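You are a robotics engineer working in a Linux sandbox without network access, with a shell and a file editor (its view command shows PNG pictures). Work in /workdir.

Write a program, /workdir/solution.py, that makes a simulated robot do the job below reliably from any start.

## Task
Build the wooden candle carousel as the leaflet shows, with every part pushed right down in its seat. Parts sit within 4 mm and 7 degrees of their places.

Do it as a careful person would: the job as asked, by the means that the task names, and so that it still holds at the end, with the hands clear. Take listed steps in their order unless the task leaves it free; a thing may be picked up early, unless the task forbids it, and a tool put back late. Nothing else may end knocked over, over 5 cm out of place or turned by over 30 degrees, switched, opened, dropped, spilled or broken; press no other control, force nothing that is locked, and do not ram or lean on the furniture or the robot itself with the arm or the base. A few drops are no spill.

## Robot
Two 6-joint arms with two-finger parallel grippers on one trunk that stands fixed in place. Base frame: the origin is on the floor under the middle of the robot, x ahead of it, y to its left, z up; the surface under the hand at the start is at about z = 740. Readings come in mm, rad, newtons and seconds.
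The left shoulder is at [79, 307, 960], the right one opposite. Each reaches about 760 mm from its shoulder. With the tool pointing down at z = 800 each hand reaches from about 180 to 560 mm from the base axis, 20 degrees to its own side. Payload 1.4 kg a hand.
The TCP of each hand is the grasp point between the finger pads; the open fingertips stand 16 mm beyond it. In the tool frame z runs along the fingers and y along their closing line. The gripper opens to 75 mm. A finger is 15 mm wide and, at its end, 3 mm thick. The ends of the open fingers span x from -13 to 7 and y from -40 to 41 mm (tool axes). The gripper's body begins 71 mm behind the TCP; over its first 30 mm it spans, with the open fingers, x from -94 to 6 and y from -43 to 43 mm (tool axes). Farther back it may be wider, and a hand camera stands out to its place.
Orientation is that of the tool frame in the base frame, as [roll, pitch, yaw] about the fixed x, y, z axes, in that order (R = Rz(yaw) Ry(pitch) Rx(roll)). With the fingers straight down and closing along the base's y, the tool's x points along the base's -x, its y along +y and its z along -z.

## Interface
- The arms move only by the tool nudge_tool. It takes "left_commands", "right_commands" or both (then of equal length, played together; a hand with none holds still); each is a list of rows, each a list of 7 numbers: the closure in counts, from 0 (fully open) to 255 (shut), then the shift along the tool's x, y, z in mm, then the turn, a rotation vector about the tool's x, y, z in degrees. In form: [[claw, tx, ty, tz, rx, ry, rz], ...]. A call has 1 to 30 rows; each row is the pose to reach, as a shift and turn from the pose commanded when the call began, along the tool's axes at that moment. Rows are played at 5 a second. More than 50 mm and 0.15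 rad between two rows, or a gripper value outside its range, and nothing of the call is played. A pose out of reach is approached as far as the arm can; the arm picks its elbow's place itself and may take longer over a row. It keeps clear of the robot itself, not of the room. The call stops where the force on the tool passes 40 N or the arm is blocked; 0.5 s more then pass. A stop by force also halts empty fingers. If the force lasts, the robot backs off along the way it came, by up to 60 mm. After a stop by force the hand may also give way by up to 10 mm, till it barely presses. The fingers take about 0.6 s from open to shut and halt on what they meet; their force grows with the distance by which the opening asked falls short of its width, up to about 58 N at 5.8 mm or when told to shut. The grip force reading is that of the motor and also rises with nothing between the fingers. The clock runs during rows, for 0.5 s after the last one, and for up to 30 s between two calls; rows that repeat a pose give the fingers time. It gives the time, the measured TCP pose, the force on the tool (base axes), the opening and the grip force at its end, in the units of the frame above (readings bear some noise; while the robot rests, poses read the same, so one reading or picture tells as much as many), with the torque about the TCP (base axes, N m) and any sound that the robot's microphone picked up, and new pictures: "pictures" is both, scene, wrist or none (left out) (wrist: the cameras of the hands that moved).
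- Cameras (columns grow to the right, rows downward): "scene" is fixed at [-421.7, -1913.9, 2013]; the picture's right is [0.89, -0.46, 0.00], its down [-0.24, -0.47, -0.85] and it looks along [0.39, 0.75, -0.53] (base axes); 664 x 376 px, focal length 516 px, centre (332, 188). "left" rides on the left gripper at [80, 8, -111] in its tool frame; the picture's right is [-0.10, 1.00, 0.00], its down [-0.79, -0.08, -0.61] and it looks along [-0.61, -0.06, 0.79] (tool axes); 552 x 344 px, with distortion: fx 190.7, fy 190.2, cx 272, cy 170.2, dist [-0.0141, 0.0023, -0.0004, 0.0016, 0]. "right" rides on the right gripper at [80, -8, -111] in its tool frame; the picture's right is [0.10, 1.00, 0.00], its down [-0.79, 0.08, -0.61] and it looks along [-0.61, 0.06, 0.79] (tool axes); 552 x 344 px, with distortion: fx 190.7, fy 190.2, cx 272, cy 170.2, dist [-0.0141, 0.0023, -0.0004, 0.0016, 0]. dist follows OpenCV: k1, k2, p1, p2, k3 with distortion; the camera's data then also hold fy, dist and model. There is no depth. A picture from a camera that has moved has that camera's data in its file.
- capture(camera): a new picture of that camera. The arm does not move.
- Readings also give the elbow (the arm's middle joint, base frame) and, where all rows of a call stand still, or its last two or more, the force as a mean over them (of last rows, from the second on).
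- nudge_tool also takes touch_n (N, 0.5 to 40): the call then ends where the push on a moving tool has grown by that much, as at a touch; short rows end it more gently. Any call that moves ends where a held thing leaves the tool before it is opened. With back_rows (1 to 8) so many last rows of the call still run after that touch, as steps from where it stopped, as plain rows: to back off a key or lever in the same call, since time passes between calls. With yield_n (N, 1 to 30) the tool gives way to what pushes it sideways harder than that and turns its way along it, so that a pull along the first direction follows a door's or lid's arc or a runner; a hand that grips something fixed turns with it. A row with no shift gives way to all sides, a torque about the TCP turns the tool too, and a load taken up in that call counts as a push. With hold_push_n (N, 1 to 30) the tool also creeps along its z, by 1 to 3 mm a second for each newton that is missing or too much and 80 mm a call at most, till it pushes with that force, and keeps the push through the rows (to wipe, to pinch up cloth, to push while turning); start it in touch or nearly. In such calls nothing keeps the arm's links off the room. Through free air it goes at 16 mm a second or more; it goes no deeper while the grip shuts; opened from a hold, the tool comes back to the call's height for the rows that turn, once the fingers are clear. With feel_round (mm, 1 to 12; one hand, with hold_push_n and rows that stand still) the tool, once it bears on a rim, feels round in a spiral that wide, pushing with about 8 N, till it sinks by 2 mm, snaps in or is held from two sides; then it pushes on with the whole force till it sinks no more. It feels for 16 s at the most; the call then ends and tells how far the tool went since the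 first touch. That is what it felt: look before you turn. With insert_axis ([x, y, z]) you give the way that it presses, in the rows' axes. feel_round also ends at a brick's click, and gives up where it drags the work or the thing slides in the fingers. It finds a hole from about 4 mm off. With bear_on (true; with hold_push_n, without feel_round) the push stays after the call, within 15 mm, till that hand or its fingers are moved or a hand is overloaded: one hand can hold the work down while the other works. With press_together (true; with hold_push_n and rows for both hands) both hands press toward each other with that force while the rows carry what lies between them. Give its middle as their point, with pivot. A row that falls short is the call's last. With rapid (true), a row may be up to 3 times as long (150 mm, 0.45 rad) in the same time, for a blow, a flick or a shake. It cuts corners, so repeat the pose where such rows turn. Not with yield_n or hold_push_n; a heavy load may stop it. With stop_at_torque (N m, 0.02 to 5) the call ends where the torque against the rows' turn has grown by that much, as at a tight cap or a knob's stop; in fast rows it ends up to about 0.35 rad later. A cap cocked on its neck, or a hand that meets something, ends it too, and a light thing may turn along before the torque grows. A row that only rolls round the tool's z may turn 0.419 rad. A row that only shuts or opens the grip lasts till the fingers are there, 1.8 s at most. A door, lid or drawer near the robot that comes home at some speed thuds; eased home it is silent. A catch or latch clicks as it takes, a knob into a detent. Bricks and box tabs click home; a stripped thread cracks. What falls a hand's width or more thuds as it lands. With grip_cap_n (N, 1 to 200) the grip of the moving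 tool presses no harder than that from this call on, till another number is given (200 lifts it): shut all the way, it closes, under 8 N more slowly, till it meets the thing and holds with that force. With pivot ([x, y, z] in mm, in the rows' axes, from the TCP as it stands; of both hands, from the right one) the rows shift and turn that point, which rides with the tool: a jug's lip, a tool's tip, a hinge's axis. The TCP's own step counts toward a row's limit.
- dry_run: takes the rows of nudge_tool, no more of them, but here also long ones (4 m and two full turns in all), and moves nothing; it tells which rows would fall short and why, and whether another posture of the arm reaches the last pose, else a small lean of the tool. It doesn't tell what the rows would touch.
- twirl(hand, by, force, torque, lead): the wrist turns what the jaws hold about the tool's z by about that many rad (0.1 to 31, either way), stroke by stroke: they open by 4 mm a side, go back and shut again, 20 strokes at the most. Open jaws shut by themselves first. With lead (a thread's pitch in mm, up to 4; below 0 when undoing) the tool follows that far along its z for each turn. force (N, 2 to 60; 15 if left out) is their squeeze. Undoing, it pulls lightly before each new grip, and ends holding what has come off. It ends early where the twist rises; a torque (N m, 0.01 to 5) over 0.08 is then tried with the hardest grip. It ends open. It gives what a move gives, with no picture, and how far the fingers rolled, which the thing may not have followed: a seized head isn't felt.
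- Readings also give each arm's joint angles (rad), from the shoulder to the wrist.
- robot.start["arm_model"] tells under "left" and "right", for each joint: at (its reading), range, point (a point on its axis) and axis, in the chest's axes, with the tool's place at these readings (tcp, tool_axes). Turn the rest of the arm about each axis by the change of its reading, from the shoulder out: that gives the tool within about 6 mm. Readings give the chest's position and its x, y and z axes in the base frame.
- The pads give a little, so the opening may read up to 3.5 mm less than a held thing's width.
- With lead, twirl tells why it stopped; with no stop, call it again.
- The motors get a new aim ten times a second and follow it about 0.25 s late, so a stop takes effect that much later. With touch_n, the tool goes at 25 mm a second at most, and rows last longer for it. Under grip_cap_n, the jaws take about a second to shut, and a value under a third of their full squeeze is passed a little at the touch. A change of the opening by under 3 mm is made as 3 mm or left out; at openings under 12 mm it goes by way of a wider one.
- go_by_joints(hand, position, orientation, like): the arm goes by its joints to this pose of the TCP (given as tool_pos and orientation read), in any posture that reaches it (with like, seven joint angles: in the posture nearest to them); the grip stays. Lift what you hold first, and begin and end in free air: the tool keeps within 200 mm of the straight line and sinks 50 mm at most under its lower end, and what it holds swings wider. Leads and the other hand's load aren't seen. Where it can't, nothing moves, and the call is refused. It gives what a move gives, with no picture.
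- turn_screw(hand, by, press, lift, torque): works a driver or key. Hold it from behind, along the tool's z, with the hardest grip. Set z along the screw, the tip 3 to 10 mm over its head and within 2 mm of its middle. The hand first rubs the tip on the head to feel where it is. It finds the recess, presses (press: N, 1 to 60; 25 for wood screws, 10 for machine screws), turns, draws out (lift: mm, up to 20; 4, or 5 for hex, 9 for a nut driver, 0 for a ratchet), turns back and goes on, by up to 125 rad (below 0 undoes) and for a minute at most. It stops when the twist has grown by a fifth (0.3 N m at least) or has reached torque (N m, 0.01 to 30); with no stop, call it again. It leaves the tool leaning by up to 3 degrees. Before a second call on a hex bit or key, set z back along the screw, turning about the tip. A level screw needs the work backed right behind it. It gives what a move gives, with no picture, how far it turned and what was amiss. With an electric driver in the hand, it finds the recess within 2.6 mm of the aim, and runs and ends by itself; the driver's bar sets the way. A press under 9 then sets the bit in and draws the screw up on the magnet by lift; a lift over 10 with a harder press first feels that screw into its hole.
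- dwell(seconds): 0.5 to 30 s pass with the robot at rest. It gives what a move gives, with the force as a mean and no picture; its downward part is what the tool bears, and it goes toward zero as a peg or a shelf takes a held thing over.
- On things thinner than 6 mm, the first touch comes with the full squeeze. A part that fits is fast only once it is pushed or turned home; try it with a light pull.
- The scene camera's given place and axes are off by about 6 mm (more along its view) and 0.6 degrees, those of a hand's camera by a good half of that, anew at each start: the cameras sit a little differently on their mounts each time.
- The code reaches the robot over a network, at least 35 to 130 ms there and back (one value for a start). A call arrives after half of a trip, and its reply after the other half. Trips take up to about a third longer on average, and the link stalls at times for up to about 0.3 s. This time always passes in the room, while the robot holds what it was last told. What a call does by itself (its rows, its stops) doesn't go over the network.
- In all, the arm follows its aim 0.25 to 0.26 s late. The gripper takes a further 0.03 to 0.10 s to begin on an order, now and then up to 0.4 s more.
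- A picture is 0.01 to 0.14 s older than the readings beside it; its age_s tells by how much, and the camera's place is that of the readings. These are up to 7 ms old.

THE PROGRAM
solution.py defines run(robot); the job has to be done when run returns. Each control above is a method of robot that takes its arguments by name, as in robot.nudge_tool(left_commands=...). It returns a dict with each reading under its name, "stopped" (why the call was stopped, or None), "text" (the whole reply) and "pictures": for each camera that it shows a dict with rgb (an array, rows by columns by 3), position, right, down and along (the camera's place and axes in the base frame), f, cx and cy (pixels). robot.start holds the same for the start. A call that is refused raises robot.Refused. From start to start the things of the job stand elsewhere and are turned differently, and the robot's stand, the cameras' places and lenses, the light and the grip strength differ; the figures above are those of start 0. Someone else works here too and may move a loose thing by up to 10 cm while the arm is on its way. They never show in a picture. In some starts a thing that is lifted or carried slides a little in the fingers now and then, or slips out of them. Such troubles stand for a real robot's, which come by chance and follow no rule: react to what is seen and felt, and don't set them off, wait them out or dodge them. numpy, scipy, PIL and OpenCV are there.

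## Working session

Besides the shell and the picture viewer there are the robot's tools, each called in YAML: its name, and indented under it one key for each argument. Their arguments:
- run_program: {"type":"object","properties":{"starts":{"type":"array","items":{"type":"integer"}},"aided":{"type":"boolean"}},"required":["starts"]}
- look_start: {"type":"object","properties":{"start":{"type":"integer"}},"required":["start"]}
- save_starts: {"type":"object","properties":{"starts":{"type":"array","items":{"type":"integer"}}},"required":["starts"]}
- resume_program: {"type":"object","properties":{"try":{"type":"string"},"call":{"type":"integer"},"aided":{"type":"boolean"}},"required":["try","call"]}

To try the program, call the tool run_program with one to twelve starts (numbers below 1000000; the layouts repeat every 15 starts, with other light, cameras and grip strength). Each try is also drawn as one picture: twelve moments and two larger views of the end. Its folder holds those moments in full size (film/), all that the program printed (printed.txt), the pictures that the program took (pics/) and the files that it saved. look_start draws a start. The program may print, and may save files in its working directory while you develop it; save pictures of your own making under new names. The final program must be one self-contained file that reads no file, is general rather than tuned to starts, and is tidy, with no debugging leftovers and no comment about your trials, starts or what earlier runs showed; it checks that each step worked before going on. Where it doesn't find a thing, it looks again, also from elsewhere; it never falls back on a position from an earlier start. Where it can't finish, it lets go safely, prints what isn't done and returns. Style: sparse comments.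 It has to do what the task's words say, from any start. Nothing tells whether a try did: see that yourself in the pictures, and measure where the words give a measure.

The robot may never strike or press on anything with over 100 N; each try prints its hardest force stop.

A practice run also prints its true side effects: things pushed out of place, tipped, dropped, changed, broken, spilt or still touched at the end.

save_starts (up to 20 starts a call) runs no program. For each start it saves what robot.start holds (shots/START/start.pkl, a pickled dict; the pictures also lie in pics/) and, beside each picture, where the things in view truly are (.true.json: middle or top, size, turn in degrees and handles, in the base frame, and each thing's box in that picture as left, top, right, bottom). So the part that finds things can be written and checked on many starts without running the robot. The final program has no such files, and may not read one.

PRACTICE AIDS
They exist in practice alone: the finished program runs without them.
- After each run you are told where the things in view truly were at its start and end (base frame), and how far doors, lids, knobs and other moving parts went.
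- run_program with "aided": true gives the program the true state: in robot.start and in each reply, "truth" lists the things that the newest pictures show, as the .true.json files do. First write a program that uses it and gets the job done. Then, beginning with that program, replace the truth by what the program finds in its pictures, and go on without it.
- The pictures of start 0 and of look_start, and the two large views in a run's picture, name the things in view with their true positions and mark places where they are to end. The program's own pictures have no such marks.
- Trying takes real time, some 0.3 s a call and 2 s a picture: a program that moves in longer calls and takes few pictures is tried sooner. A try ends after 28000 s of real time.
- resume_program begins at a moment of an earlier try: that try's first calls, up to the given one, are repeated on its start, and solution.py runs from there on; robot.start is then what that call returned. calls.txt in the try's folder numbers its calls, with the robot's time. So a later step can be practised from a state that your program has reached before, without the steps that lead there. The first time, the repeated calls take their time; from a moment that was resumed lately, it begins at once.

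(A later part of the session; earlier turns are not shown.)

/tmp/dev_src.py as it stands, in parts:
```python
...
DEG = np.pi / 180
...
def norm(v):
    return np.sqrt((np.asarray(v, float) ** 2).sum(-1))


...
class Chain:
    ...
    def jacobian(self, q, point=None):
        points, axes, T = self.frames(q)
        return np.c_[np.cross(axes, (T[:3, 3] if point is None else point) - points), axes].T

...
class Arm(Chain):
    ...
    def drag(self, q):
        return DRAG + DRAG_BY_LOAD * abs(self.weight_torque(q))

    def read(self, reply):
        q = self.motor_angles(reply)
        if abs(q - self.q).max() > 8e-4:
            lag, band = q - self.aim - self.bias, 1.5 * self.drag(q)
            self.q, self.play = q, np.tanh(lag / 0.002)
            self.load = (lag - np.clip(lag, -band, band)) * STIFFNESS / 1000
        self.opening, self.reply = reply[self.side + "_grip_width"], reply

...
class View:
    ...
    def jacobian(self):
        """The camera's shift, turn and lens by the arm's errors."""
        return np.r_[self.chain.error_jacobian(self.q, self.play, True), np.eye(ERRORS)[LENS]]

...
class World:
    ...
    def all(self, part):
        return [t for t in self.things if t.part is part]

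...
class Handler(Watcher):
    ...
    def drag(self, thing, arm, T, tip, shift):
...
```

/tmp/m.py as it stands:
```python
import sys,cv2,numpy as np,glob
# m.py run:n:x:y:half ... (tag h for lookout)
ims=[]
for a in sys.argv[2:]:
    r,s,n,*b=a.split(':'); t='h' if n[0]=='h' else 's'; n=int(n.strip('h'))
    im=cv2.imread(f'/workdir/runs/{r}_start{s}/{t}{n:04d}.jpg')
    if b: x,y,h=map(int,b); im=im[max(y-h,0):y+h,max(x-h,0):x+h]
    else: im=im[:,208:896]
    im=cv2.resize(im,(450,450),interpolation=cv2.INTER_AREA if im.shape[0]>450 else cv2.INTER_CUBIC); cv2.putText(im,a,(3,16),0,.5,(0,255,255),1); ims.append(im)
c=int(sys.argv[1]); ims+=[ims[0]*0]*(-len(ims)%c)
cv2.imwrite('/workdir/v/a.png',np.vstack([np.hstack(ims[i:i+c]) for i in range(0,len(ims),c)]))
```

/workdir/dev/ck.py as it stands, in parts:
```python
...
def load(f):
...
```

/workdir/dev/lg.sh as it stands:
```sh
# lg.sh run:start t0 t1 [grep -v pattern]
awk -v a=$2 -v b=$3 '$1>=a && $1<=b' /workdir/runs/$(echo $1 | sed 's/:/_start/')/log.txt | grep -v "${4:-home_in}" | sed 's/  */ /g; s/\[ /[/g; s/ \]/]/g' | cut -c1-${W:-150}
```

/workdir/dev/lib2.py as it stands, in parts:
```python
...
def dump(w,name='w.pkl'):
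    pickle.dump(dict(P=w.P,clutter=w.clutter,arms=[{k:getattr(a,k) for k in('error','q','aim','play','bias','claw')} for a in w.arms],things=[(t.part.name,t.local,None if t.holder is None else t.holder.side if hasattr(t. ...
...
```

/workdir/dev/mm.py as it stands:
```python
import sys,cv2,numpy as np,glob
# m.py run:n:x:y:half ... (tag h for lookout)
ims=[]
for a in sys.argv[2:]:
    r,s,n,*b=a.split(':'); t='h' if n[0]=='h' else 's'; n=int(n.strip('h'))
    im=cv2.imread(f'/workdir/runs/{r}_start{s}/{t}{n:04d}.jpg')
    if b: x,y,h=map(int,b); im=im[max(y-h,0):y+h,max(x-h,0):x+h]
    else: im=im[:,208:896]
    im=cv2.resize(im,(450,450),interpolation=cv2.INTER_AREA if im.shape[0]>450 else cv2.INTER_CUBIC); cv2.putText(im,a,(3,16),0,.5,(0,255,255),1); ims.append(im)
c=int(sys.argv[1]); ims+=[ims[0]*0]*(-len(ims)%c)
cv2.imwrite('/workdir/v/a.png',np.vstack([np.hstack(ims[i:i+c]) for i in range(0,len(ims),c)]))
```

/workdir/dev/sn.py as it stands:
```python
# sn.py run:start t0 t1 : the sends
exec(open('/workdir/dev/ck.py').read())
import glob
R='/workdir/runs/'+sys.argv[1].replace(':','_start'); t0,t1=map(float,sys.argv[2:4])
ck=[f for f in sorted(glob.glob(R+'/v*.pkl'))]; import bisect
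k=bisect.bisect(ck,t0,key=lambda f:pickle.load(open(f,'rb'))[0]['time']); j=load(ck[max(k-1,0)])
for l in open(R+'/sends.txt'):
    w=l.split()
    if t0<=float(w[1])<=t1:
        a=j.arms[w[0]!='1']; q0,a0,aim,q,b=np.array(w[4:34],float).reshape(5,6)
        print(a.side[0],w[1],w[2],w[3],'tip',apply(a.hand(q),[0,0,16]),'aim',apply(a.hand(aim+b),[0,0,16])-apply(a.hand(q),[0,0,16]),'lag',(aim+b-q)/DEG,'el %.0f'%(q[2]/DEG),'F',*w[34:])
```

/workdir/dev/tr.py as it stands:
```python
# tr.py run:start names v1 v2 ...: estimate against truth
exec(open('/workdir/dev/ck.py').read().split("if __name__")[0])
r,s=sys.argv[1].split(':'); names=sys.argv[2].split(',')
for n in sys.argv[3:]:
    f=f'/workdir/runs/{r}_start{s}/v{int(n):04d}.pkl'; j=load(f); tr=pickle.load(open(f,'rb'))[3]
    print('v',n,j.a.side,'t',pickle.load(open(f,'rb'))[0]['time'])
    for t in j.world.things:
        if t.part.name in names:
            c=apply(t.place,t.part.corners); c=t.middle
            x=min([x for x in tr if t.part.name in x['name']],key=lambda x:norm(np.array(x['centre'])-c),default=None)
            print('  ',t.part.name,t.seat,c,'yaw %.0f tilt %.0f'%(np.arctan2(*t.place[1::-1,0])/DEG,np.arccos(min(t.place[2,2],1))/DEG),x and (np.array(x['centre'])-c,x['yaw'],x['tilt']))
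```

```bash
cd /workdir; cat src/62_find.py
```

```text
# ---------------------------------------------------------------- finding things

CELL = 2.0
LEVELS = np.array([1, 7, 13, 19, 25, 31, 38, 46, 56])
WORKPLACE = (180, -860), (860, 860)
SEATED = np.array([1.2, 1.2, 0.8, 0.015, 0.015, 0.03])
EASE = {TREE: 1.3}  # dark on dark shows fewer edges


def stances(part, usual):
    """How a part may lie: as it usually does, or as it may after a fall."""
    if part is VANE and usual:
        ways = (ON_BLADE, 0), (ON_BLADE, 8), (ON_SIDE, 0), (ON_SIDE, 10), (UP, 0), (UP, 10), (ON_BLADE * [0, 1, 1], 0)
        return [resting(part, up, above) for up, above in ways]
    if part is VANE:
        ups = [(0.15, 0.99, 0), (0, 0.72, -0.69), (0, 0.27, -0.96), (0.2, -0.3, 0.9), (-0.1, -0.85, 0.5), ON_BLADE, ON_SIDE]
        return [resting(part, up, above) for up in ups for above in (4, 20)]
    lying = [LYING[part]] if part in LYING else []
    if usual:
        return [resting(part, up) for up in [UP] * (part not in (SPINDLE, PILLAR)) + lying]
    others = {CROSSBAR: [UP, EY], HUB: [UP, (1, 0, -1.6)], TURNTABLE: [UP, (1, 0, -2)]}.get(part, lying)
    return [resting(part, up, above) for up in others for above in (0, 20)]


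@functools.cache
def leeway(part):
    return np.array([4, 4, 4, 0.22, 0.13, 0.07] if part is VANE else [3.5, 3.5, 0.5, 0.004, 0.004, 3.5 / part.radius])


def warps(view, low, size, levels):
    """For each level, the pixels that show the cells of a map, and how well."""
    axes = [a + (4 * np.arange(n // 4) + 1.5) * CELL for a, n in zip(low, size)]
    for level in levels:
        P = np.stack(np.meshgrid(*axes, TABLE + level, indexing="ij"), -1)[:, :, 0]
        yield (cv2.resize(a.astype(np.float32), size[::-1]) for a in (view.project(P), view.sight(P)))


class Relief:
    """The views laid over each other as seen from above, level by level: their colours and edges."""

    def __init__(self, views, low, high):
        self.views, self.low = views, np.array(low, float)
        self.size = tuple(int(n) * 4 for n in np.ceil((high - self.low) / (4 * CELL)))
        self.maps = np.zeros((len(LEVELS), *self.size, 7), np.float16)
        for k, level in enumerate(LEVELS):
            total, weights = np.zeros((*self.size, 7), np.float32), np.full(self.size, 1e-4, np.float32)
            for view in views:
                (uv, sight), = warps(view, self.low, self.size, [level])
                x, y, w, h = cv2.boundingRect((sight > 0.15).astype(np.uint8))
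                if w and h:
                    part = np.s_[y:y + h, x:x + w]
                    weight = cv2.erode(sight[part], np.ones((7, 7))) ** 3
                    rgb, colours = (cv2.remap(image, uv[part], None, cv2.INTER_LINEAR) for image in (view.rgb, view.colours))
                    total[part] += np.dstack([colours / np.float32(255), edges(rgb, 0.06)]) * weight[..., None]
                    weights[part] += weight
            total /= weights[..., None]
            self.maps[k] = np.dstack([cv2.GaussianBlur(total[..., :5], (0, 0), 0.7), cv2.GaussianBlur(total[..., 5:], (0, 0), 0.9)])

    def cells(self, P):
        return np.round((P[..., :2] - self.low) / CELL).astype(int)

    def erase(self, part, T):
        """Takes a known thing out of the maps."""
        for corners in part.hulls:
            P = apply(T, corners)
            rim, inner = cv2.convexHull(self.cells(P)[:, ::-1].astype(np.int32)), np.zeros(self.size, np.uint8)
            cv2.fillConvexPoly(inner, rim, 1)
            edge = cv2.polylines(inner * 0, [rim], True, 1, 3) > 0
            for level, maps in zip(TABLE + LEVELS, self.maps):
                if level < P[:, 2].max() + 10:
                    maps[edge, 5:] *= 0.25
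                if level < P[:, 2].max() - 2 + 12 * (part is VANE):
                    maps[inner > 0] = 0

    def candidates(self, part, rest, centre, reach):
        """The best yaw and score of each likely place of a part that rests like this."""
        eye = apply(inv(rest), UP * 1e4)
        rows = part.outline(eye)
        rows = rows[~part.hides(eye, rows[:, :3]) & (rows[:, 10] < 2) & (apply(rest, rows[:, :3])[:, 2] < TABLE + 66)]
        if not len(rows):
            return np.zeros((0, 4, 4)), np.zeros(0)
        rows = rows[RANDOM.permutation(len(rows))[:96]]
        P, along, out = apply(rest, rows[:, :3]), rows[:, 3:6] @ rest[:3, :3].T, rows[:, 6:9] @ rest[:3, :3].T
        normal = unit(np.cross(along, UP))
        normal *= np.sign((normal * out).sum(1))[:, None]
        level, colour = abs(P[:, 2:] - TABLE - LEVELS).argmin(1), rows[:, 9].astype(int)
        own = self.maps[int(np.median(level)), :, :, np.bincount(colour).argmax()] > 0.35
        spots = np.argwhere(cv2.dilate(own.astype(np.uint8), np.ones((9, 9)))[::2, ::2]) * 2
        spots = spots[norm(spots * CELL + self.low - centre[:2]) < reach]
        upright = abs(rest[2, 2]) > 0.99
        turns = 1 if not upright else part.turns or 1e3
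        yaws = np.linspace(0, 2 * np.pi / turns, int(2 * np.pi / turns * norm(P[:, :2]).max() / 4.5) + 1, endpoint=False)
        flat, strides = self.maps.ravel(), np.array([self.size[1], 1]) * 7
        first, scores = (spots @ strides).astype(np.int32)[:, None], np.zeros((len(yaws), len(spots)))
        for score, R in zip(scores, rotation(np.outer(yaws, UP))):
            n = normal @ R.T
            terms = [(0, 5, n[:, 1] ** 2 - n[:, 0] ** 2), (0, 6, 2 * n[:, 0] * n[:, 1]), (-3, colour, 0.35 + 0 * level),
                     (4, colour, -0.12 + 0 * level)]
            where = np.stack([np.round((P @ R.T + n * d)[:, :2] / CELL).astype(int) @ strides + level * self.maps[0].size + channel
                              for d, channel, _ in terms], 1).astype(np.int32)
            weight = np.stack([w for *_, w in terms], 1).astype(np.float32)
            k = np.arange(len(spots))
            for count in (16, len(P)):
                found = flat.take(first[k] + where[:count].ravel(), mode="clip") @ weight[:count].ravel() / min(count, len(P))
                score[k], k = found * (count == len(P)), k[np.argsort(-found)[:len(k) // 12 + 60]]
        order = np.argsort(-scores, axis=None)[:1200]
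        yaw, spot = np.unravel_index(order, scores.shape)
        return pose(np.c_[spots[spot] * CELL + self.low, 0 * spot]) @ turn(UP, yaws[yaw]) @ rest, scores.ravel()[order]

    def guesses(self, part, rests, centre, reach, count):
        places, scores = (np.concatenate(c) for c in zip(*(self.candidates(part, rest, centre, reach) for rest in rests)))
        axis = places[:, :3, 0] if part.turns else places[:, :3, 2]
        middles, chosen = apply(places, part.middle), []
        for k in np.argsort(-scores):
            if len(chosen) < count and not any(norm(middles[k] - middles[j]) < 5 + part.radius / 6 and axis[k] @ axis[j] > 0.96
                                               and places[k, :3, 2] @ places[j, :3, 2] > 0.9 for j in chosen):
                chosen.append(k)
        return places[chosen]


def best_views(views, part, T, count):
    sight = np.array([view.sight(apply(T, part.corners[::len(part.corners) // 12 + 1])).mean() for view in views])
    return [views[k] for k in np.argsort(-sight)[:count] if sight[k] > 0.25 * sight.max()]


def twist_spread(part, T, sizes):
    """The covariance of the twist of a part that may shift and turn so much about its middle, along its level axes."""
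    axes = turn(UP, np.arctan2(T[1, 0], T[0, 0]))[:3, :3]
    A = carried(-T[:3, :3] @ part.middle) @ np.kron(np.eye(2), axes) * sizes
    return A @ A.T


def examine(part, T, views, others, sizes, wide=True):
    """The place near T that suits the views best, and how well it does."""
    views, spread = best_views(views, part, T, 5), twist_spread(part, T, sizes)
    if not views:
        return T, 0.0
    others = [(shape, at) for shape, at in others if norm(at[:3, 3] - T[:3, 3]) < shape.radius + 200]
    guess = search([(part, T)], views[:4], others, spread, (2.5, 1.5, 1.5, 0.8, 0.8), others) if wide else T
    cameras = np.diag(np.tile(np.r_[[0.3] * 3, [1.2e-3] * 3, 1e-3, 0.1, 0.1] ** 2, len(views)))
    (place,), _, _, seen = align([part], [T], [guess], views, others, block_diag(spread, cameras))
    return place, agreement(seen)[0] * EASE.get(part, 1)


def overlap(a, A, b, B):
    """The share of one part's surface that lies inside the other."""
    if norm(apply(A, a.middle) - apply(B, b.middle)) > a.radius + b.radius:
        return 0.0
    return (b.gap(apply(inv(B) @ A, coarse(a, 4))) < (3 if a is b else -1.5)).mean()


def seat_at(part, T, holders):
    """Among the bodies, the one that has a seat for the part at T."""
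    for store, seats in (STORED.get(part, (None, ())), BUILT.get(part, (None, ()))):
        for k, (shape, at) in enumerate(holders):
            if shape is store and T[2, 2] > 0.99 and any(norm((at @ seat - T)[:3, 3]) < 4 for seat in seats):
                return k


def is_supported(part, T, others):
    P = apply(T, coarse(part, 2.5))
    low = P[:, 2].min() - TABLE
    return -3 < low and (low < 3 or any(shape.gap(apply(inv(at), P)).min() < 3 for shape, at in others))


def is_possible(part, T, others):
    if seat_at(part, T, others) is not None:
        return all(overlap(part, T, *body) < 0.12 for body in others if body[0] is part)
    return all(overlap(part, T, *body) < 0.12 for body in others) and is_supported(part, T, others)


def find(relief, part, count, known, centre, reach):
    """Up to so many parts that aren't yet known: their places, and how well they suit the pictures."""
    found, tried = [], []
    for stage, least in ((STORED, 0.5 if part is VANE else 0.38), ("usual", 0.52), (BUILT, 0.47), ("usual", 0.47),
                         ("fallen", 0.47), ("wider", 0.36)):
        if len(found) == count:
            break
        others = known + [(part, T) for T, _ in found]
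        if stage in (STORED, BUILT):
            store, seats = stage.get(part, (None, ()))
            tried += [examine(part, at @ seat, relief.views, others, SEATED, False) for shape, at in known if shape is store
                      for seat in seats if norm(apply(at @ seat, part.middle)[:2] - centre[:2]) < reach]
        elif stage == "wider":
            likely = [T for T, _ in sorted(tried, key=lambda t: -t[1]) if all(overlap(part, T, *body) < 0.3 for body in others)]
            tried += [examine(part, T, relief.views, others, leeway(part) * [4, 1.5, 1, 1, 1, 1.5]) for T in likely[:4] * 2]
        else:
            ways, wanted = stances(part, stage == "usual"), count - len(found) + 2
            for rests in [ways] if part is VANE else [[way] for way in ways]:
                guesses = relief.guesses(part, rests, centre, reach, wanted * (5 if part is VANE else 2))
                tried += [examine(part, T, relief.views, others, leeway(part)) for T in guesses]
        rated = [(T, score - 0.12 * ramp(norm((T[:3, 3] - centre)[:2]), 300, 500)) for T, score in tried]
        for T, score in sorted(rated, key=lambda t: -t[1]):
            if len(found) < count and score > least and is_possible(part, T, others):
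                found.append((T, score))
                others.append((part, T))
                relief.erase(part, T)
    return found


def find_kit(views, known, wanted):
    """Looks all over the table for the parts that are wanted besides the known ones."""
    relief, found = Relief(views, *WORKPLACE), []
    for body in known:
        relief.erase(*body)
    for part, count in wanted.items():
        bodies = known + [(p, T) for p, T, _ in found]
        beside = BASE if part in (RACK, BOARD) else BOARD if part in (VANE, CROSSBAR) else RACK
        centre = next((T[:3, 3] for p, T in bodies if p is beside), np.array([480, 0, TABLE]))
        for reach in (460, 2000):
            more = find(relief, part, count, bodies, centre, reach) if count else []
            found += [(part, T, score) for T, score in more]
            bodies, count = bodies + [(part, T) for T, _ in more], count - len(more)
    return found


def find_clutter(views, known):
    """Points on all else that stands on the table. The wider a thing, the taller it is taken to be."""
    low, size = np.array([200.0, -900.0]), (360, 900)
    total = np.full((*size, 3), [0, 0.01, 0.01], np.float32)
    for view in views:
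        (uv, sight), = warps(view, low, size, [4])
        open_to_view = cv2.erode(view.clear_of_hand * (1 - view.covered(known)), np.ones((5, 5)))
        seen = cv2.remap(np.dstack([view.colours[..., WHITE:], 255 * open_to_view]), uv, None, cv2.INTER_LINEAR) / 255
        total += seen * (seen[..., 2] * cv2.erode(sight, np.ones((7, 7))))[..., None]
    white, bare = np.moveaxis(total[..., :2] / total[..., 2:], -1, 0)
    taken = (bare < 0.3).astype(np.uint8)
    for part, T in known:
        for corners in part.hulls:
            rim = cv2.convexHull(((apply(T, corners)[:, :2] - low) / CELL)[:, ::-1].round().astype(np.int32))
            cv2.polylines(cv2.fillConvexPoly(taken, rim, 0), [rim], True, 0, 8)
    taken = cv2.morphologyEx(cv2.morphologyEx(taken, cv2.MORPH_OPEN, np.ones((2, 2))), cv2.MORPH_CLOSE, np.ones((5, 5)))
    patches, count = ndimage.label(taken)
    sheets = np.zeros(size, np.uint8)
    for k in np.nonzero(ndimage.sum_labels(white, patches, np.arange(count) + 1) * CELL ** 2 > 8000)[0]:
        cv2.fillConvexPoly(sheets, cv2.convexHull(np.argwhere(patches == k + 1)[:, ::-1].astype(np.int32)), 1)
    height = np.maximum(np.minimum(2.5 * ndimage.distance_transform_edt(taken, CELL) + 12 * taken, 150),
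                        np.minimum(3.2 * ndimage.distance_transform_edt(sheets, (CELL, 4 * CELL)), 270))
    points = []
    for z in range(6, 270, 8):
        shell = (height > z) & (cv2.erode(height, np.ones((3, 3))) <= z + 8)
        points.append(thinned(table_of(np.argwhere(shell) * CELL + low, TABLE + z), 7 + z / 14))
    return np.concatenate(points)
```

```bash
cd /workdir; export OMP_NUM_THREADS=1 OPENBLAS_NUM_THREADS=1; W=130 sh dev/lg.sh 036:14 965 1004 '## ck'; python3 dev/sn.py 036:14 985 1005 | cat | cut -c1-200; python3 dev/mm.py 3 036:14:118 036:14:h118 036:14:119 036:14:h119 036:14:h120 036:14:h127;  python3 dev/tr.py 036:14 crossbar,spindle 206 208 210 214 224 | sed 's/array//g; s/  */ /g'; ls runs/036_start14/film
```

```text
 965.0 see#114 v201 boar 0.78 cros 0.79 vane 0.74 vane 0.65 vane 0.59
 966.7 see#115 v202 boar 0.72 cros 0.81 vane 0.80 vane 0.75 vane 0.57
 969.4 home_in 1 [0. -0. 0. -0. 0.3 0.] -0.58
 971.9 home_in 1 [0. -0. 0. 0. -0. 0.] -0.23
 971.9 at grasp [-0. 0.1 -0.2 -0.2 0.1 0.2]
 974.3 width 23.1 of 24.0
 975.9 see#116 v203 cros* 0.72
 975.9 in hand [0.3 0. -0.4 0. 0.2 0.3] 23.1
 975.9 seat crossbar [451.8 -130.1 880.3] 0.3
 984.9 see#117 v204 base 0.56 cros* 0.82 cand 0.63
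 986.5 lookout 4086 50 c4.3 hid 0.0 d267 el22 az-88
 993.3 see#118 v205,206 base 0.72 cros* 0.73 spin 0.66 pill 0.59 pill 0.61
1004.0 home_in 8 [0. 0. -1.6 0. -1.7 0.] 13.11
1004.0 homed [-1.9 0.1 11.] [-0.4 -0.1 -0.5] Fz 3.5 w 23.1
1004.0 see#119 v207,208 base 0.73 cros* 0.73 spin 0.64 pill 0.62 pill 0.64
1004.0 seen [-2.1 0.6 10.8] [-0.4 0.1 -0.4] Fz 3.5 w 23.1
r 986.5 3 follow tip [ 455.6 -107.1  950.7] aim [-0.8  3.   8.4] lag [ 0.4 -1.9  1.3 -1.4 -0.   0.4] el 72 F 6.7 0.9 0.9
l 993.3 27 follow tip [341.6 -77.2 993. ] aim [ 2.6 -3.  -2.3] lag [ 0.1  0.8 -0.5 -0.4  0.6  0.2] el 69 F -1.3 3.6 -1.4
r 994.9 3 follow tip [ 456.1 -108.5  945.5] aim [  0.3   2.  -15. ] lag [-0.1  1.2  1.6 -1.8 -0.9 -0.6] el 73 F 2.5 1.1 1.0
r 995.9 2 step tip [ 455.7 -107.5  945.7] aim [  2.1   3.  -12.3] lag [-0.1  2.4 -1.   0.1 -1.  -0.1] el 73 F 4.5 1.4 1.7
r 996.9 2 step tip [ 455.7 -107.5  945.7] aim [  2.    3.  -12.4] lag [-0.   2.3 -0.8  0.  -0.7  0. ] el 73 F 1.2 0.7 0.5
r 997.9 2 step tip [ 455.7 -107.5  945.7] aim [  2.    3.  -12.4] lag [-0.   2.3 -0.8  0.  -0.7  0. ] el 73 F 2.0 -0.3 0.8
r 998.9 2 step tip [ 455.7 -107.5  945.7] aim [  2.    3.  -12.4] lag [-0.   2.3 -0.8  0.  -0.7  0. ] el 73 F 1.2 0.0 0.7
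r 1000.0 2 step tip [ 455.7 -107.5  945.7] aim [  2.    3.  -12.4] lag [-0.   2.3 -0.8  0.  -0.7  0. ] el 73 F 0.4 0.1 0.4
r 1001.0 2 step tip [ 455.7 -107.6  945.3] aim [  2.   3. -12.] lag [-0.   2.3 -0.9 -0.  -0.8  0. ] el 73 F 1.3 0.2 0.6
r 1002.0 2 step tip [ 455.7 -107.6  945.3] aim [  1.9   3.5 -12. ] lag [-0.   2.3 -0.9  0.  -0.9 -0. ] el 73 F 1.0 -0.3 1.0
r 1003.0 2 step tip [ 455.7 -107.6  945.3] aim [  1.9   3.5 -12. ] lag [-0.   2.3 -0.9  0.  -0.9 -0. ] el 73 F 0.6 0.5 -0.1
r 1004.0 2 step tip [ 455.7 -107.6  945.3] aim [  1.9   3.5 -12. ] lag [-0.   2.3 -0.9  0.  -0.9 -0. ] el 73 F -0.2 0.9 0.5
v 206 right t 993.3
 spindle 0 [ 451.3 -129.4 835.8] yaw -153 tilt 1 (([ 7.7, -1.6, 3.2]), -134.0, 0)
 crossbar None [ 452. -132.1 953.4] yaw -99 tilt 1 (([ 8. , -0.9, -0.4]), 81.0, 1)
v 208 right t 1004.0
 spindle 0 [ 451.2 -129.1 835.8] yaw -152 tilt 1 (([ 7.8, -1.9, 3.2]), -134.0, 0)
 crossbar None [ 452.1 -131.6 948.2] yaw -99 tilt 0 (([ 7.9, -0.4, -0.2]), 81.0, 1)
v 210 right t 1017.9
 spindle 0 [ 451.6 -129. 835.8] yaw -152 tilt 1 (([ 7.4, -2. , 3.2]), -134.0, 0)
 crossbar None [ 447.4 -133.3 951.5] yaw -99 tilt 1 (([ 8.6, -2.7, -0.5]), 81.0, 1)
v 214 right t 1046.6
 spindle 0 [ 452.3 -128.7 835.8] yaw -153 tilt 2 (([ 9.7, -1.3, 3.2]), -133.0, 2)
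 crossbar None [ 452.2 -131.6 940.8] yaw -100 tilt 4 (([ 7.8, -0.4, 0.2]), 80.0, 5)
v 224 right t 1121.3
 spindle 0 [ 455.8 -128.8 836.2] yaw -155 tilt 2 (([ 6.2, -2.2, 2.8]), -132.0, 2)
 crossbar None [ 455. -130.7 936.7] yaw -104 tilt 14 (([8. , 0.7, 0.3]), 76.0, 14)
00_0s.png
01_58s.png
02_142s.png
03_221s.png
04_346s.png
05_534s.png
06_734s.png
07_957s.png
08_1179s.png
09_1451s.png
10_1790s.png
11_2183s.png
```

View /workdir/v/a.png

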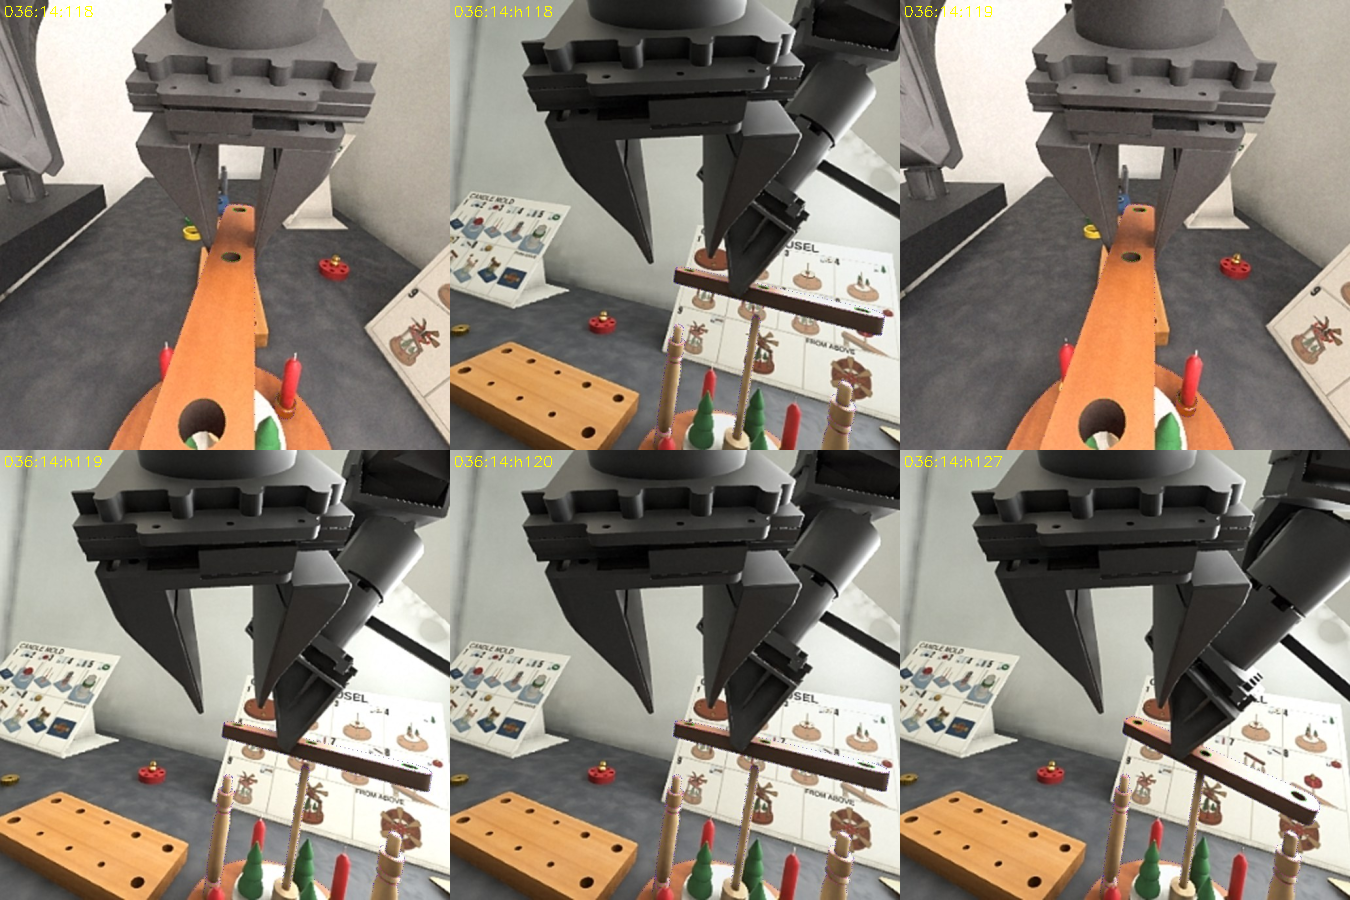

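```bash
cd /workdir; export OMP_NUM_THREADS=1 OPENBLAS_NUM_THREADS=1; cat dev/sn.py; python3 dev/sn.py 036:14 960 987 | cat | cut -c1-200; awk '$2>=983 && $2<=997' runs/036_start14/sends.txt | cut -c1-330; grep -n ' 98[3-9]\.\| 99[0-6]\.' runs/036_start14/calls.txt | cut -c1-200
```

```text
# sn.py run:start t0 t1 : the sends
exec(open('/workdir/dev/ck.py').read())
import glob
R='/workdir/runs/'+sys.argv[1].replace(':','_start'); t0,t1=map(float,sys.argv[2:4])
ck=[f for f in sorted(glob.glob(R+'/v*.pkl'))]; import bisect
k=bisect.bisect(ck,t0,key=lambda f:pickle.load(open(f,'rb'))[0]['time']); j=load(ck[max(k-1,0)])
for l in open(R+'/sends.txt'):
    w=l.split()
    if t0<=float(w[1])<=t1:
        a=j.arms[w[0]!='1']; q0,a0,aim,q,b=np.array(w[4:34],float).reshape(5,6)
        print(a.side[0],w[1],w[2],w[3],'tip',apply(a.hand(q),[0,0,16]),'aim',apply(a.hand(aim+b),[0,0,16])-apply(a.hand(q),[0,0,16]),'lag',(aim+b-q)/DEG,'el %.0f'%(q[2]/DEG),'F',*w[34:])
r 963.5 20 follow tip [ 543.7 -378.3  864.5] aim [-2.   0.9 -4.4] lag [ 0.3  0.9 -0.6  0.9  0.5  0.3] el 50 F -6.3 -1.2 -0.4
r 965.0 1 grip tip [ 543.1 -378.9  863.9] aim [-1.3  1.6 -4.6] lag [ 0.3  1.  -0.8  0.8  0.5  0.3] el 50 F 3.3 0.2 0.7
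r 966.7 4 follow tip [ 544.  -407.3  773.5] aim [-4.3 -1.  -9.8] lag [-0.2  0.8  0.7 -0.7 -0.  -0.4] el 62 F -0.2 0.4 1.6
r 968.4 4 follow tip [ 543.9 -421.6  749.2] aim [ -4.9   0.4 -10.7] lag [-0.1  0.8  0.9 -0.9 -0.2 -0.3] el 64 F -0.4 0.5 0.6
r 969.4 2 step tip [ 544.3 -421.2  750.7] aim [ 4.5 -1.1 10.4] lag [-0.1 -1.3  0.  -0.1 -0.  -0.1] el 64 F -0.1 0.7 -1.1
r 970.9 4 follow tip [ 542.2 -424.6  742.8] aim [-3.7 -2.3 -9.7] lag [-0.2  1.3 -0.2 -0.2  0.4 -0.1] el 65 F -2.2 0.8 0.9
r 971.9 2 step tip [ 544.8 -425.1  745.2] aim [ 6.1 -3.  10.7] lag [-0.  -1.1 -0.1 -0.4  0.6  0. ] el 65 F 2.7 1.1 -3.0
r 974.3 6 grip tip [ 545.4 -425.5  746.4] aim [ 5.4 -2.6  9.6] lag [-0.  -1.  -0.  -0.4  0.5  0.1] el 65 F 2.0 -0.2 0.7
r 975.9 5 follow tip [ 544.3 -424.6  777.7] aim [ 4.8 -1.1 12.7] lag [-0.1 -0.9 -1.3  1.1 -0.  -0. ] el 64 F -0.7 -0.4 -2.9
r 984.9 37 follow tip [ 457.5 -107.4  996.2] aim [ 2.   5.5 -1.3] lag [ 0.4  0.6 -0.4 -0.5 -0.5 -0.3] el 59 F -1.7 -1.7 -1.3
r 986.5 3 follow tip [ 456.4 -107.4  951.2] aim [-0.8  3.   8.4] lag [ 0.4 -1.9  1.3 -1.4 -0.   0.4] el 72 F 6.7 0.9 0.9
-1 984.9 37 follow -0.15347 0.9908 1.11329 0.9212 2.08534 1.43477 -0.15466 0.97096 1.09244 0.94041 2.0831 1.43303 0.33462 0.54103 1.02292 1.29624 1.07838 -0.99604 0.32819 0.53411 1.03131 1.3026 1.08899 -0.99051 0.00014 0.00274 0.00114 -0.00272 0.00137 0.00105 -1.7 -1.7 -1.3
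-1 986.5 3 follow 0.32819 0.53411 1.03131 1.3026 1.08899 -0.99051 0.33462 0.54103 1.02292 1.29624 1.07838 -0.99604 0.33634 0.46882 1.27677 1.08962 1.08691 -0.96909 0.32972 0.50471 1.25506 1.11146 1.08932 -0.9759 -0.00047 0.00274 0.00071 -0.00272 0.00192 0.00052 6.7 0.9 0.9
1 993.3 27 follow -0.74375 0.06147 1.51818 1.26204 1.55732 -0.04744 -0.74401 0.0525 1.51422 1.27635 1.55365 -0.04682 1.16772 0.5212 1.18834 1.10233 2.43344 1.5058 1.16601 0.50626 1.20032 1.10907 2.42221 1.50147 -0.00082 -0.00057 0.00365 -0.00089 -0.00128 -0.0002 -1.3 3.6 -1.4
-1 994.9 3 follow 0.33044 0.50314 1.25721 1.11038 1.08911 -0.9763 0.33634 0.46882 1.27677 1.08962 1.08691 -0.96909 0.3259 0.52006 1.30592 1.06096 1.07189 -0.9937 0.32666 0.50417 1.27631 1.09284 1.08875 -0.98281 -0.00047 0.00497 -0.00186 5e-05 0.00192 0.00052 2.5 1.1 1.0
-1 995.9 2 step 0.32666 0.50417 1.27631 1.09284 1.08875 -0.98281 0.3259 0.52006 1.30592 1.06096 1.07189 -0.9937 0.32713 0.54055 1.26476 1.09029 1.06815 -0.98333 0.32805 0.50307 1.27756 1.09093 1.0867 -0.98097 -0.00047 0.00497 -0.00417 0.00255 0.00192 0.00052 4.5 1.4 1.7
-1 996.9 2 step 0.32805 0.50307 1.27756 1.09093 1.0867 -0.98097 0.32713 0.54055 1.26476 1.09029 1.06815 -0.98333 0.32851 0.53905 1.26692 1.08838 1.07195 -0.98148 0.32805 0.50307 1.27756 1.09093 1.0867 -0.98097 -0.00047 0.00497 -0.00417 0.00255 0.00192 0.00052 1.2 0.7 0.5
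677:677 984.9 s nudge_tool
678:678 985.0 s capture
679:679 986.5 s nudge_tool
680:680 993.3 s nudge_tool
681:681 993.4 s capture
682:682 993.5 s capture
683:683 994.9 s nudge_tool
684:684 995.9 s nudge_tool
685:685 996.9 s nudge_tool
```

```bash
cd /workdir; export OMP_NUM_THREADS=1 OPENBLAS_NUM_THREADS=1; for s in 2 3 4 5 6 8 9 10 11 12 13 14; do echo $s $(grep -c 'home_in' runs/036_start$s/log.txt) $(grep -c 'home_in 8' runs/036_start$s/log.txt) $(grep 'home_in 8' runs/036_start$s/log.txt | awk '{printf "%d ",$1}' | cut -c1-150); done; grep -h resync runs/036_start*/log.txt | sed 's/  */ /g; s/\[ /[/g' | awk 'NR%2==0' | cut -c1-110 | head -50
```

```text
2 103 31 219 229 317 364 395 404 451 492 519 642 696 732 781 809 869 878 972 982 1014 1023 1042 1063 1174 1207 1234 1540 1575 1606 1653 1698 1750
3 107 50 132 190 200 228 237 281 373 422 550 623 697 706 774 839 847 904 913 1016 1031 1041 1058 1073 1082 1098 1107 1123 1156 1193 1215 1230 1242 1258 1269 12
4 92 20 187 231 257 266 326 374 1123 1187 1312 1371 1443 1546 1615 1800 1873 1890 1900 1910 1966 2038
5 86 15 194 230 260 322 482 526 554 690 806 865 938 987 1105 1164 1338
6 104 36 136 179 206 430 557 602 677 708 788 798 912 923 954 964 1009 1020 1047 1108 1202 1211 1277 1286 1405 1416 1450 1477 1508 1519 1585 1596 1656 1669 1716
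8 93 15 183 243 435 444 505 514 571 751 760 1009 1043 1062 1190 1360 1479
9 81 21 189 240 267 335 345 409 419 1162 1225 1293 1351 1378 1388 1399 1409 1540 1550 1598 1630 1699 1849
10 104 23 149 195 364 434 462 471 566 720 797 942 1043 1139 1148 1344 1403 1447 1457 1552 1592 1704 1739 1749 1804
11 107 26 140 196 240 381 412 427 455 466 688 876 903 913 1018 1056 1402 1455 1465 1475 1500 1554 1646 1656 1719 1729 1795 1971
12 96 10 253 262 333 397 586 860 909 1133 1296 1529
13 109 26 136 192 201 241 386 395 472 502 511 520 641 747 991 1022 1343 1402 1469 1503 1603 1628 1658 1667 1696 1739 1749 1795
14 116 29 185 194 353 415 548 795 935 1004 1014 1033 1046 1059 1077 1090 1103 1121 1134 1173 1189 1223 1238 1300 1432 1489 1560 1702 1833 1863 2095
 580.3 resync left [0.2 1.4 0.4 -1.4 0.4 -0. ] [46. 51.4 81.1 10.7 131.5 40.8]
1727.4 resync left [0.1 1.4 -1.5 1. 0. -0.3] [13.8 48.6 45.3 68. 40.9 -60.3]
 56.9 resync right [0.3 -0.6 1.8 -1. -0.1 0.2] [16.8 23.1 80.6 38.8 108.5 -91.3]
 415.9 resync left [0.1 -3.7 4.7 -5.1 0.3 0.3] [43.7 24.4 117.7 45.6 140.9 96. ]
 442.7 resync left [0.3 -2.5 2.4 -1.1 0.2 0.5] [45.2 14.4 132.4 30. 142.2 96.9]
1191.8 resync right [-0.1 -0.1 -1.2 1.5 0.2 0. ] [21.8 43.4 79.2 12.5 77.9 -48.9]
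1679.9 resync left [-0.1 -1.2 3.5 -2. -0.1 -0.2] [65.7 54.9 50.3 82.2 117.6 27.2]
1893.5 resync left [0.1 -0.4 1.5 -0.4 -0.2 0.2] [10.9 53.7 81.9 13.7 84.6 70. ]
 233.1 resync right [0.7 -0.2 -0. -1. 0.5 1.4] [0. -10.4 123. 48.8 37. -71.4]
1275.8 resync left [0. -0.1 -1.6 0.6 0.1 0.1] [-42.4 3.7 84.8 73.3 89.4 -2.2]
1022.6 resync right [0.1 -0.6 0. 1.5 1. 0.5] [19.1 28.4 74.2 62.6 63. -56.3]
1048.6 resync right [0.1 -1.2 2.1 -0.8 0.8 0.4] [19.3 28. 76.1 60. 63. -56.2]
1079.5 resync right [-0. -1.4 2.1 -1. 1. 0.4] [18.7 28. 75.9 60.1 63. -56.5]
1110.5 resync right [-0.1 -2.2 3.6 -2.7 1. 1. ] [19.1 27.9 76.1 58.6 63.1 -55.7]
 167.8 resync left [0.1 1.9 -3.5 1.8 -0.1 -0.1] [42.4 45.2 41.6 56.3 89.2 -5.8]
 368.1 resync right [-0.2 0.3 -1.6 1.1 0. -0. ] [61.3 68.4 48.7 11.1 102.1 11.1]
1560.7 resync right [0.5 0.9 0.8 -1.8 0.5 0.2] [-43.7 22. 159.8 -54.1 79. 31.4]
1792.2 resync left [0.3 -0.2 2.5 -2.1 0.2 -0.3] [55.1 27. 59.1 66.2 122.3 80.3]
 175.4 resync left [0.2 -0.5 1.7 -0.8 0.5 0.3] [2.4 61.8 47.8 56.7 30.5 -73.9]
 581.9 resync right [0.1 0.5 -1.4 1.3 0.3 0.4] [53.1 53. 74.2 -0.1 95.3 4. ]
1170.8 resync right [0.2 0.9 -1.6 0.6 0.2 0.3] [18.6 39. 47.1 84.3 65.8 -71.2]
1270.9 resync right [-0.1 0.1 0.5 -1.8 0.6 -0.1] [17.2 33.6 74. 59.8 61.7 -72.1]
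1300.4 resync right [0. 0.3 0. -1.5 0.6 -0.1] [17.1 33.6 74. 59.7 61.3 -72.2]
1599.9 resync left [-0.1 -0.4 1.6 -0.9 -0.2 0.2] [5.9 75.6 49.1 -6.9 77.3 -3.8]
 136.7 resync right [-0. -0.7 0.3 1.6 -0.2 -0.1] [33.6 19.6 132.7 15.2 104.1 38. ]
 614.7 resync left [-0.1 0.6 -0.9 1.6 0. -0.4] [18.7 24.6 129.2 -20.9 85.5 -2. ]
1432.3 resync left [-0.2 -0.3 -0.3 1.4 -0.3 0. ] [28.3 13.5 147.9 -58.7 87.9 -1.2]
1535.4 resync left [0.5 0.2 -0.2 -0.2 0.2 1.5] [-41.9 4. 86.2 72.5 89.5 -0.7]
1843.6 resync right [-0.1 0.9 -2. 0.8 0.2 0.1] [9.3 31.2 92.1 19.9 72.1 9.6]
1988.4 resync right [-0.7 -2.1 -0.4 -1.4 -0.4 0.1] [26.3 69.6 45. 43.5 126.5 15.7]
1025.2 resync left [0.1 1. -1.5 0.7 0.1 0.1] [5.8 50.2 70.9 45.1 85.3 -17.3]
1618.6 resync right [0.1 -0.7 1.9 -1.3 0.1 0. ] [18.7 57.3 60.1 49.5 35. -70.6]
```

```bash
cd /workdir; export OMP_NUM_THREADS=1 OPENBLAS_NUM_THREADS=1; cat > dev/an9.py <<'E'
exec(open('/workdir/dev/ck.py').read().split("if __name__")[0])
import glob
rows=[]
for R in sorted(glob.glob('/workdir/runs/036_start*')):
    j=load(R+'/ck001.pkl')
    for l in open(R+'/sends.txt'):
        w=l.split(); a=j.arms[w[0]!='1']; q0,a0,aim,q,b=np.array(w[4:34],float).reshape(5,6)
        rows.append((int(R.split('start')[1]),int(w[0]),float(w[1]),int(w[2]),w[3],q0,a0,aim,q,b,a.drag(q),a.jacobian(q),np.array(w[34:],float)))
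pickle.dump(rows,open('/tmp/rows.pkl','wb'))
E
python3 dev/an9.py; cat > /tmp/a.py <<'E'
import pickle,numpy as np
np.set_printoptions(suppress=True,precision=2,linewidth=200)
rows=pickle.load(open('/tmp/rows.pkl','rb')); DEG=np.pi/180
for kind in ('follow','step'):
  X=[];
  for s,side,t,n,k,q0,a0,aim,q,b,d,J,F in rows:
    if k!=kind: continue
    mv=q-q0
    if kind=='follow' and (abs(mv[1:4])>0.02).all() and (np.sign(mv[1:4])==np.sign((aim-q)[1:4])).all():
        r=aim-q-np.sign(mv)*d; X.append(np.r_[r[1:4]/DEG,mv[1:4]/DEG,n,q[2]/DEG,np.sign(mv[1:4])])
  if X:
    X=np.array(X); print(kind,len(X),'sd',X[:,:3].std(0),'mean',X[:,:3].mean(0)); print(np.corrcoef(X[:,:3].T))
    for lo,hi in((0,4),(4,7),(7,15),(15,99)):
        k=(X[:,6]>=lo)&(X[:,6]<hi); print('rows',lo,hi,k.sum(),'sd',X[k,:3].std(0),'along motion',(X[k,:3]*X[k,8:11]).mean(0))
    for lo,hi in((30,50),(50,70),(70,90),(90,120),(120,170)):
        k=(X[:,7]>=lo)&(X[:,7]<hi); print('elbow',lo,hi,k.sum(),'sd',X[k,:3].std(0),'along motion',(X[k,:3]*X[k,8:11]).mean(0))
# steps
for j in (0,1,2,3,4):
    X=[]
    for s,side,t,n,k,q0,a0,aim,q,b,d,J,F in rows:
        if k=='step':
            want=aim+b-q0; w=want[j]
            if abs(w)>d[j]: 
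                ch=w-np.sign(w)*d[j]; X.append((abs(ch)/DEG,(q-q0)[j]*np.sign(w)/DEG,np.linalg.norm(J[:3]@(aim-a0))))
    X=np.array(X); print('joint',j)
    for lo,hi in((0,.2),(.2,.4),(.4,.8),(.8,1.5),(1.5,5)):
        k=(X[:,0]>=lo)&(X[:,0]<hi)
        if k.sum()>5:
            print('  want',lo,hi,k.sum(),'got',X[k,1].mean().round(2),'sd',(X[k,1]-X[k,0]).std().round(2),'stuck',(abs(X[k,1])<0.03).mean().round(2),'| by cart change', [(int((k&m).sum()),float((abs(X[k&m,1])<0.03).mean().round(2)),float((X[k&m,1]-X[k&m,0]).mean().round(2))) for m in [(X[:,2]>=a)&(X[:,2]<c) for a,c in((0,1),(1,3),(3,6),(6,12),(12,99))] if (k&m).sum()>0])
E
python3 /tmp/a.py
```

```text
follow 2215 sd [0.39 0.51 0.54] mean [-0.13 -0.12  0.01]
[[ 1.   -0.75  0.61]
 [-0.75  1.   -0.79]
 [ 0.61 -0.79  1.  ]]
rows 0 4 92 sd [0.47 0.65 0.62] along motion [-0.01  0.29  0.27]
rows 4 7 1097 sd [0.36 0.47 0.46] along motion [-0.13  0.16  0.12]
rows 7 15 485 sd [0.36 0.45 0.42] along motion [-0.13  0.12  0.04]
rows 15 99 541 sd [0.45 0.61 0.75] along motion [-0.11  0.13  0.09]
elbow 30 50 45 sd [0.36 0.61 0.4 ] along motion [-0.15  0.37  0.12]
elbow 50 70 347 sd [0.31 0.51 0.37] along motion [-0.2   0.24  0.06]
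elbow 70 90 901 sd [0.45 0.6  0.67] along motion [-0.13  0.14  0.11]
elbow 90 120 483 sd [0.41 0.49 0.52] along motion [-0.09  0.14  0.11]
elbow 120 170 439 sd [0.24 0.28 0.39] along motion [-0.06  0.1   0.1 ]
joint 0
  want 0 0.2 364 got 0.12 sd 0.11 stuck 0.32 | by cart change [(131, 0.73, -0.09), (75, 0.15, 0.02), (108, 0.07, 0.04), (44, 0.09, 0.06), (6, 0.0, 0.13)]
  want 0.2 0.4 97 got 0.19 sd 0.12 stuck 0.2 | by cart change [(15, 0.87, -0.18), (21, 0.1, -0.08), (37, 0.05, -0.07), (18, 0.06, -0.01), (6, 0.17, -0.03)]
  want 0.4 0.8 8 got 0.35 sd 0.09 stuck 0.0 | by cart change [(6, 0.0, -0.12), (2, 0.0, -0.21)]
joint 1
  want 0 0.2 342 got 0.2 sd 0.18 stuck 0.12 | by cart change [(41, 0.66, -0.13), (46, 0.15, 0.03), (35, 0.11, 0.07), (44, 0.05, 0.02), (176, 0.01, 0.07)]
  want 0.2 0.4 650 got 0.26 sd 0.24 stuck 0.14 | by cart change [(79, 0.73, -0.22), (86, 0.3, -0.06), (66, 0.03, 0.07), (117, 0.01, 0.02), (302, 0.02, -0.01)]
  want 0.4 0.8 209 got 0.46 sd 0.56 stuck 0.16 | by cart change [(35, 0.71, -0.41), (26, 0.19, -0.21), (26, 0.08, 0.01), (44, 0.02, 0.28), (78, 0.0, -0.04)]
  want 0.8 1.5 49 got 0.64 sd 1.18 stuck 0.33 | by cart change [(17, 0.94, -1.33), (2, 0.0, -1.04), (9, 0.0, -0.07), (8, 0.0, 1.12), (13, 0.0, -0.68)]
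  want 1.5 5 13 got 0.51 sd 0.89 stuck 0.69 | by cart change [(9, 1.0, -1.94), (3, 0.0, -0.1), (1, 0.0, 0.22)]
joint 2
  want 0 0.2 265 got 0.17 sd 0.29 stuck 0.45 | by cart change [(106, 0.83, -0.13), (34, 0.35, -0.03), (67, 0.13, 0.17), (44, 0.18, 0.11), (14, 0.14, 0.33)]
  want 0.2 0.4 337 got 0.25 sd 0.37 stuck 0.31 | by cart change [(80, 0.78, -0.24), (52, 0.31, -0.12), (54, 0.17, -0.02), (79, 0.11, 0.1), (72, 0.12, 0.12)]
  want 0.4 0.8 124 got 0.45 sd 0.51 stuck 0.2 | by cart change [(19, 0.84, -0.41), (7, 0.14, 0.23), (25, 0.12, 0.05), (38, 0.05, -0.09), (35, 0.09, -0.06)]
  want 0.8 1.5 17 got 1.11 sd 0.68 stuck 0.0 | by cart change [(1, 0.0, -0.74), (3, 0.0, -0.02), (4, 0.0, 0.16), (9, 0.0, 0.09)]
  want 1.5 5 19 got 1.02 sd 1.08 stuck 0.47 | by cart change [(9, 1.0, -1.85), (1, 0.0, -1.31), (9, 0.0, 0.18)]
joint 3
  want 0 0.2 405 got 0.23 sd 0.52 stuck 0.31 | by cart change [(105, 0.87, -0.14), (85, 0.24, 0.13), (145, 0.08, 0.15), (54, 0.06, 0.32), (16, 0.06, -0.2)]
  want 0.2 0.4 850 got 0.32 sd 0.32 stuck 0.25 | by cart change [(185, 0.87, -0.22), (93, 0.23, -0.03), (304, 0.07, 0.09), (140, 0.04, 0.12), (128, 0.01, 0.18)]
  want 0.4 0.8 507 got 0.65 sd 0.6 stuck 0.06 | by cart change [(49, 0.49, -0.01), (36, 0.08, 0.51), (176, 0.02, 0.05), (131, 0.01, 0.1), (115, 0.01, 0.1)]
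  want 0.8 1.5 198 got 0.62 sd 0.88 stuck 0.41 | by cart change [(85, 0.92, -1.17), (17, 0.12, -0.21), (33, 0.03, -0.12), (36, 0.03, 0.18), (27, 0.0, 0.19)]
  want 1.5 5 24 got 1.98 sd 0.89 stuck 0.0 | by cart change [(1, 0.0, -0.45), (1, 0.0, -0.49), (8, 0.0, -0.06), (4, 0.0, -0.38), (10, 0.0, -0.55)]
joint 4
  want 0 0.2 532 got 0.11 sd 0.14 stuck 0.44 | by cart change [(210, 0.89, -0.14), (104, 0.16, 0.01), (126, 0.17, 0.02), (69, 0.13, -0.0), (23, 0.0, 0.01)]
  want 0.2 0.4 1248 got 0.2 sd 0.18 stuck 0.26 | by cart change [(314, 0.85, -0.26), (240, 0.15, -0.07), (302, 0.05, -0.04), (210, 0.04, -0.04), (182, 0.01, -0.01)]
  want 0.4 0.8 839 got 0.38 sd 0.23 stuck 0.13 | by cart change [(131, 0.71, -0.46), (119, 0.06, -0.1), (207, 0.01, -0.09), (175, 0.04, -0.11), (207, 0.0, -0.08)]
  want 0.8 1.5 165 got 0.41 sd 0.51 stuck 0.41 | by cart change [(70, 0.87, -1.07), (12, 0.17, -0.64), (17, 0.06, -0.41), (22, 0.14, -0.3), (44, 0.0, -0.26)]
  want 1.5 5 11 got 1.06 sd 0.66 stuck 0.0 | by cart change [(1, 0.0, -1.49), (1, 0.0, 0.4), (1, 0.0, -0.84), (3, 0.0, -0.8), (5, 0.0, -0.94)]
```

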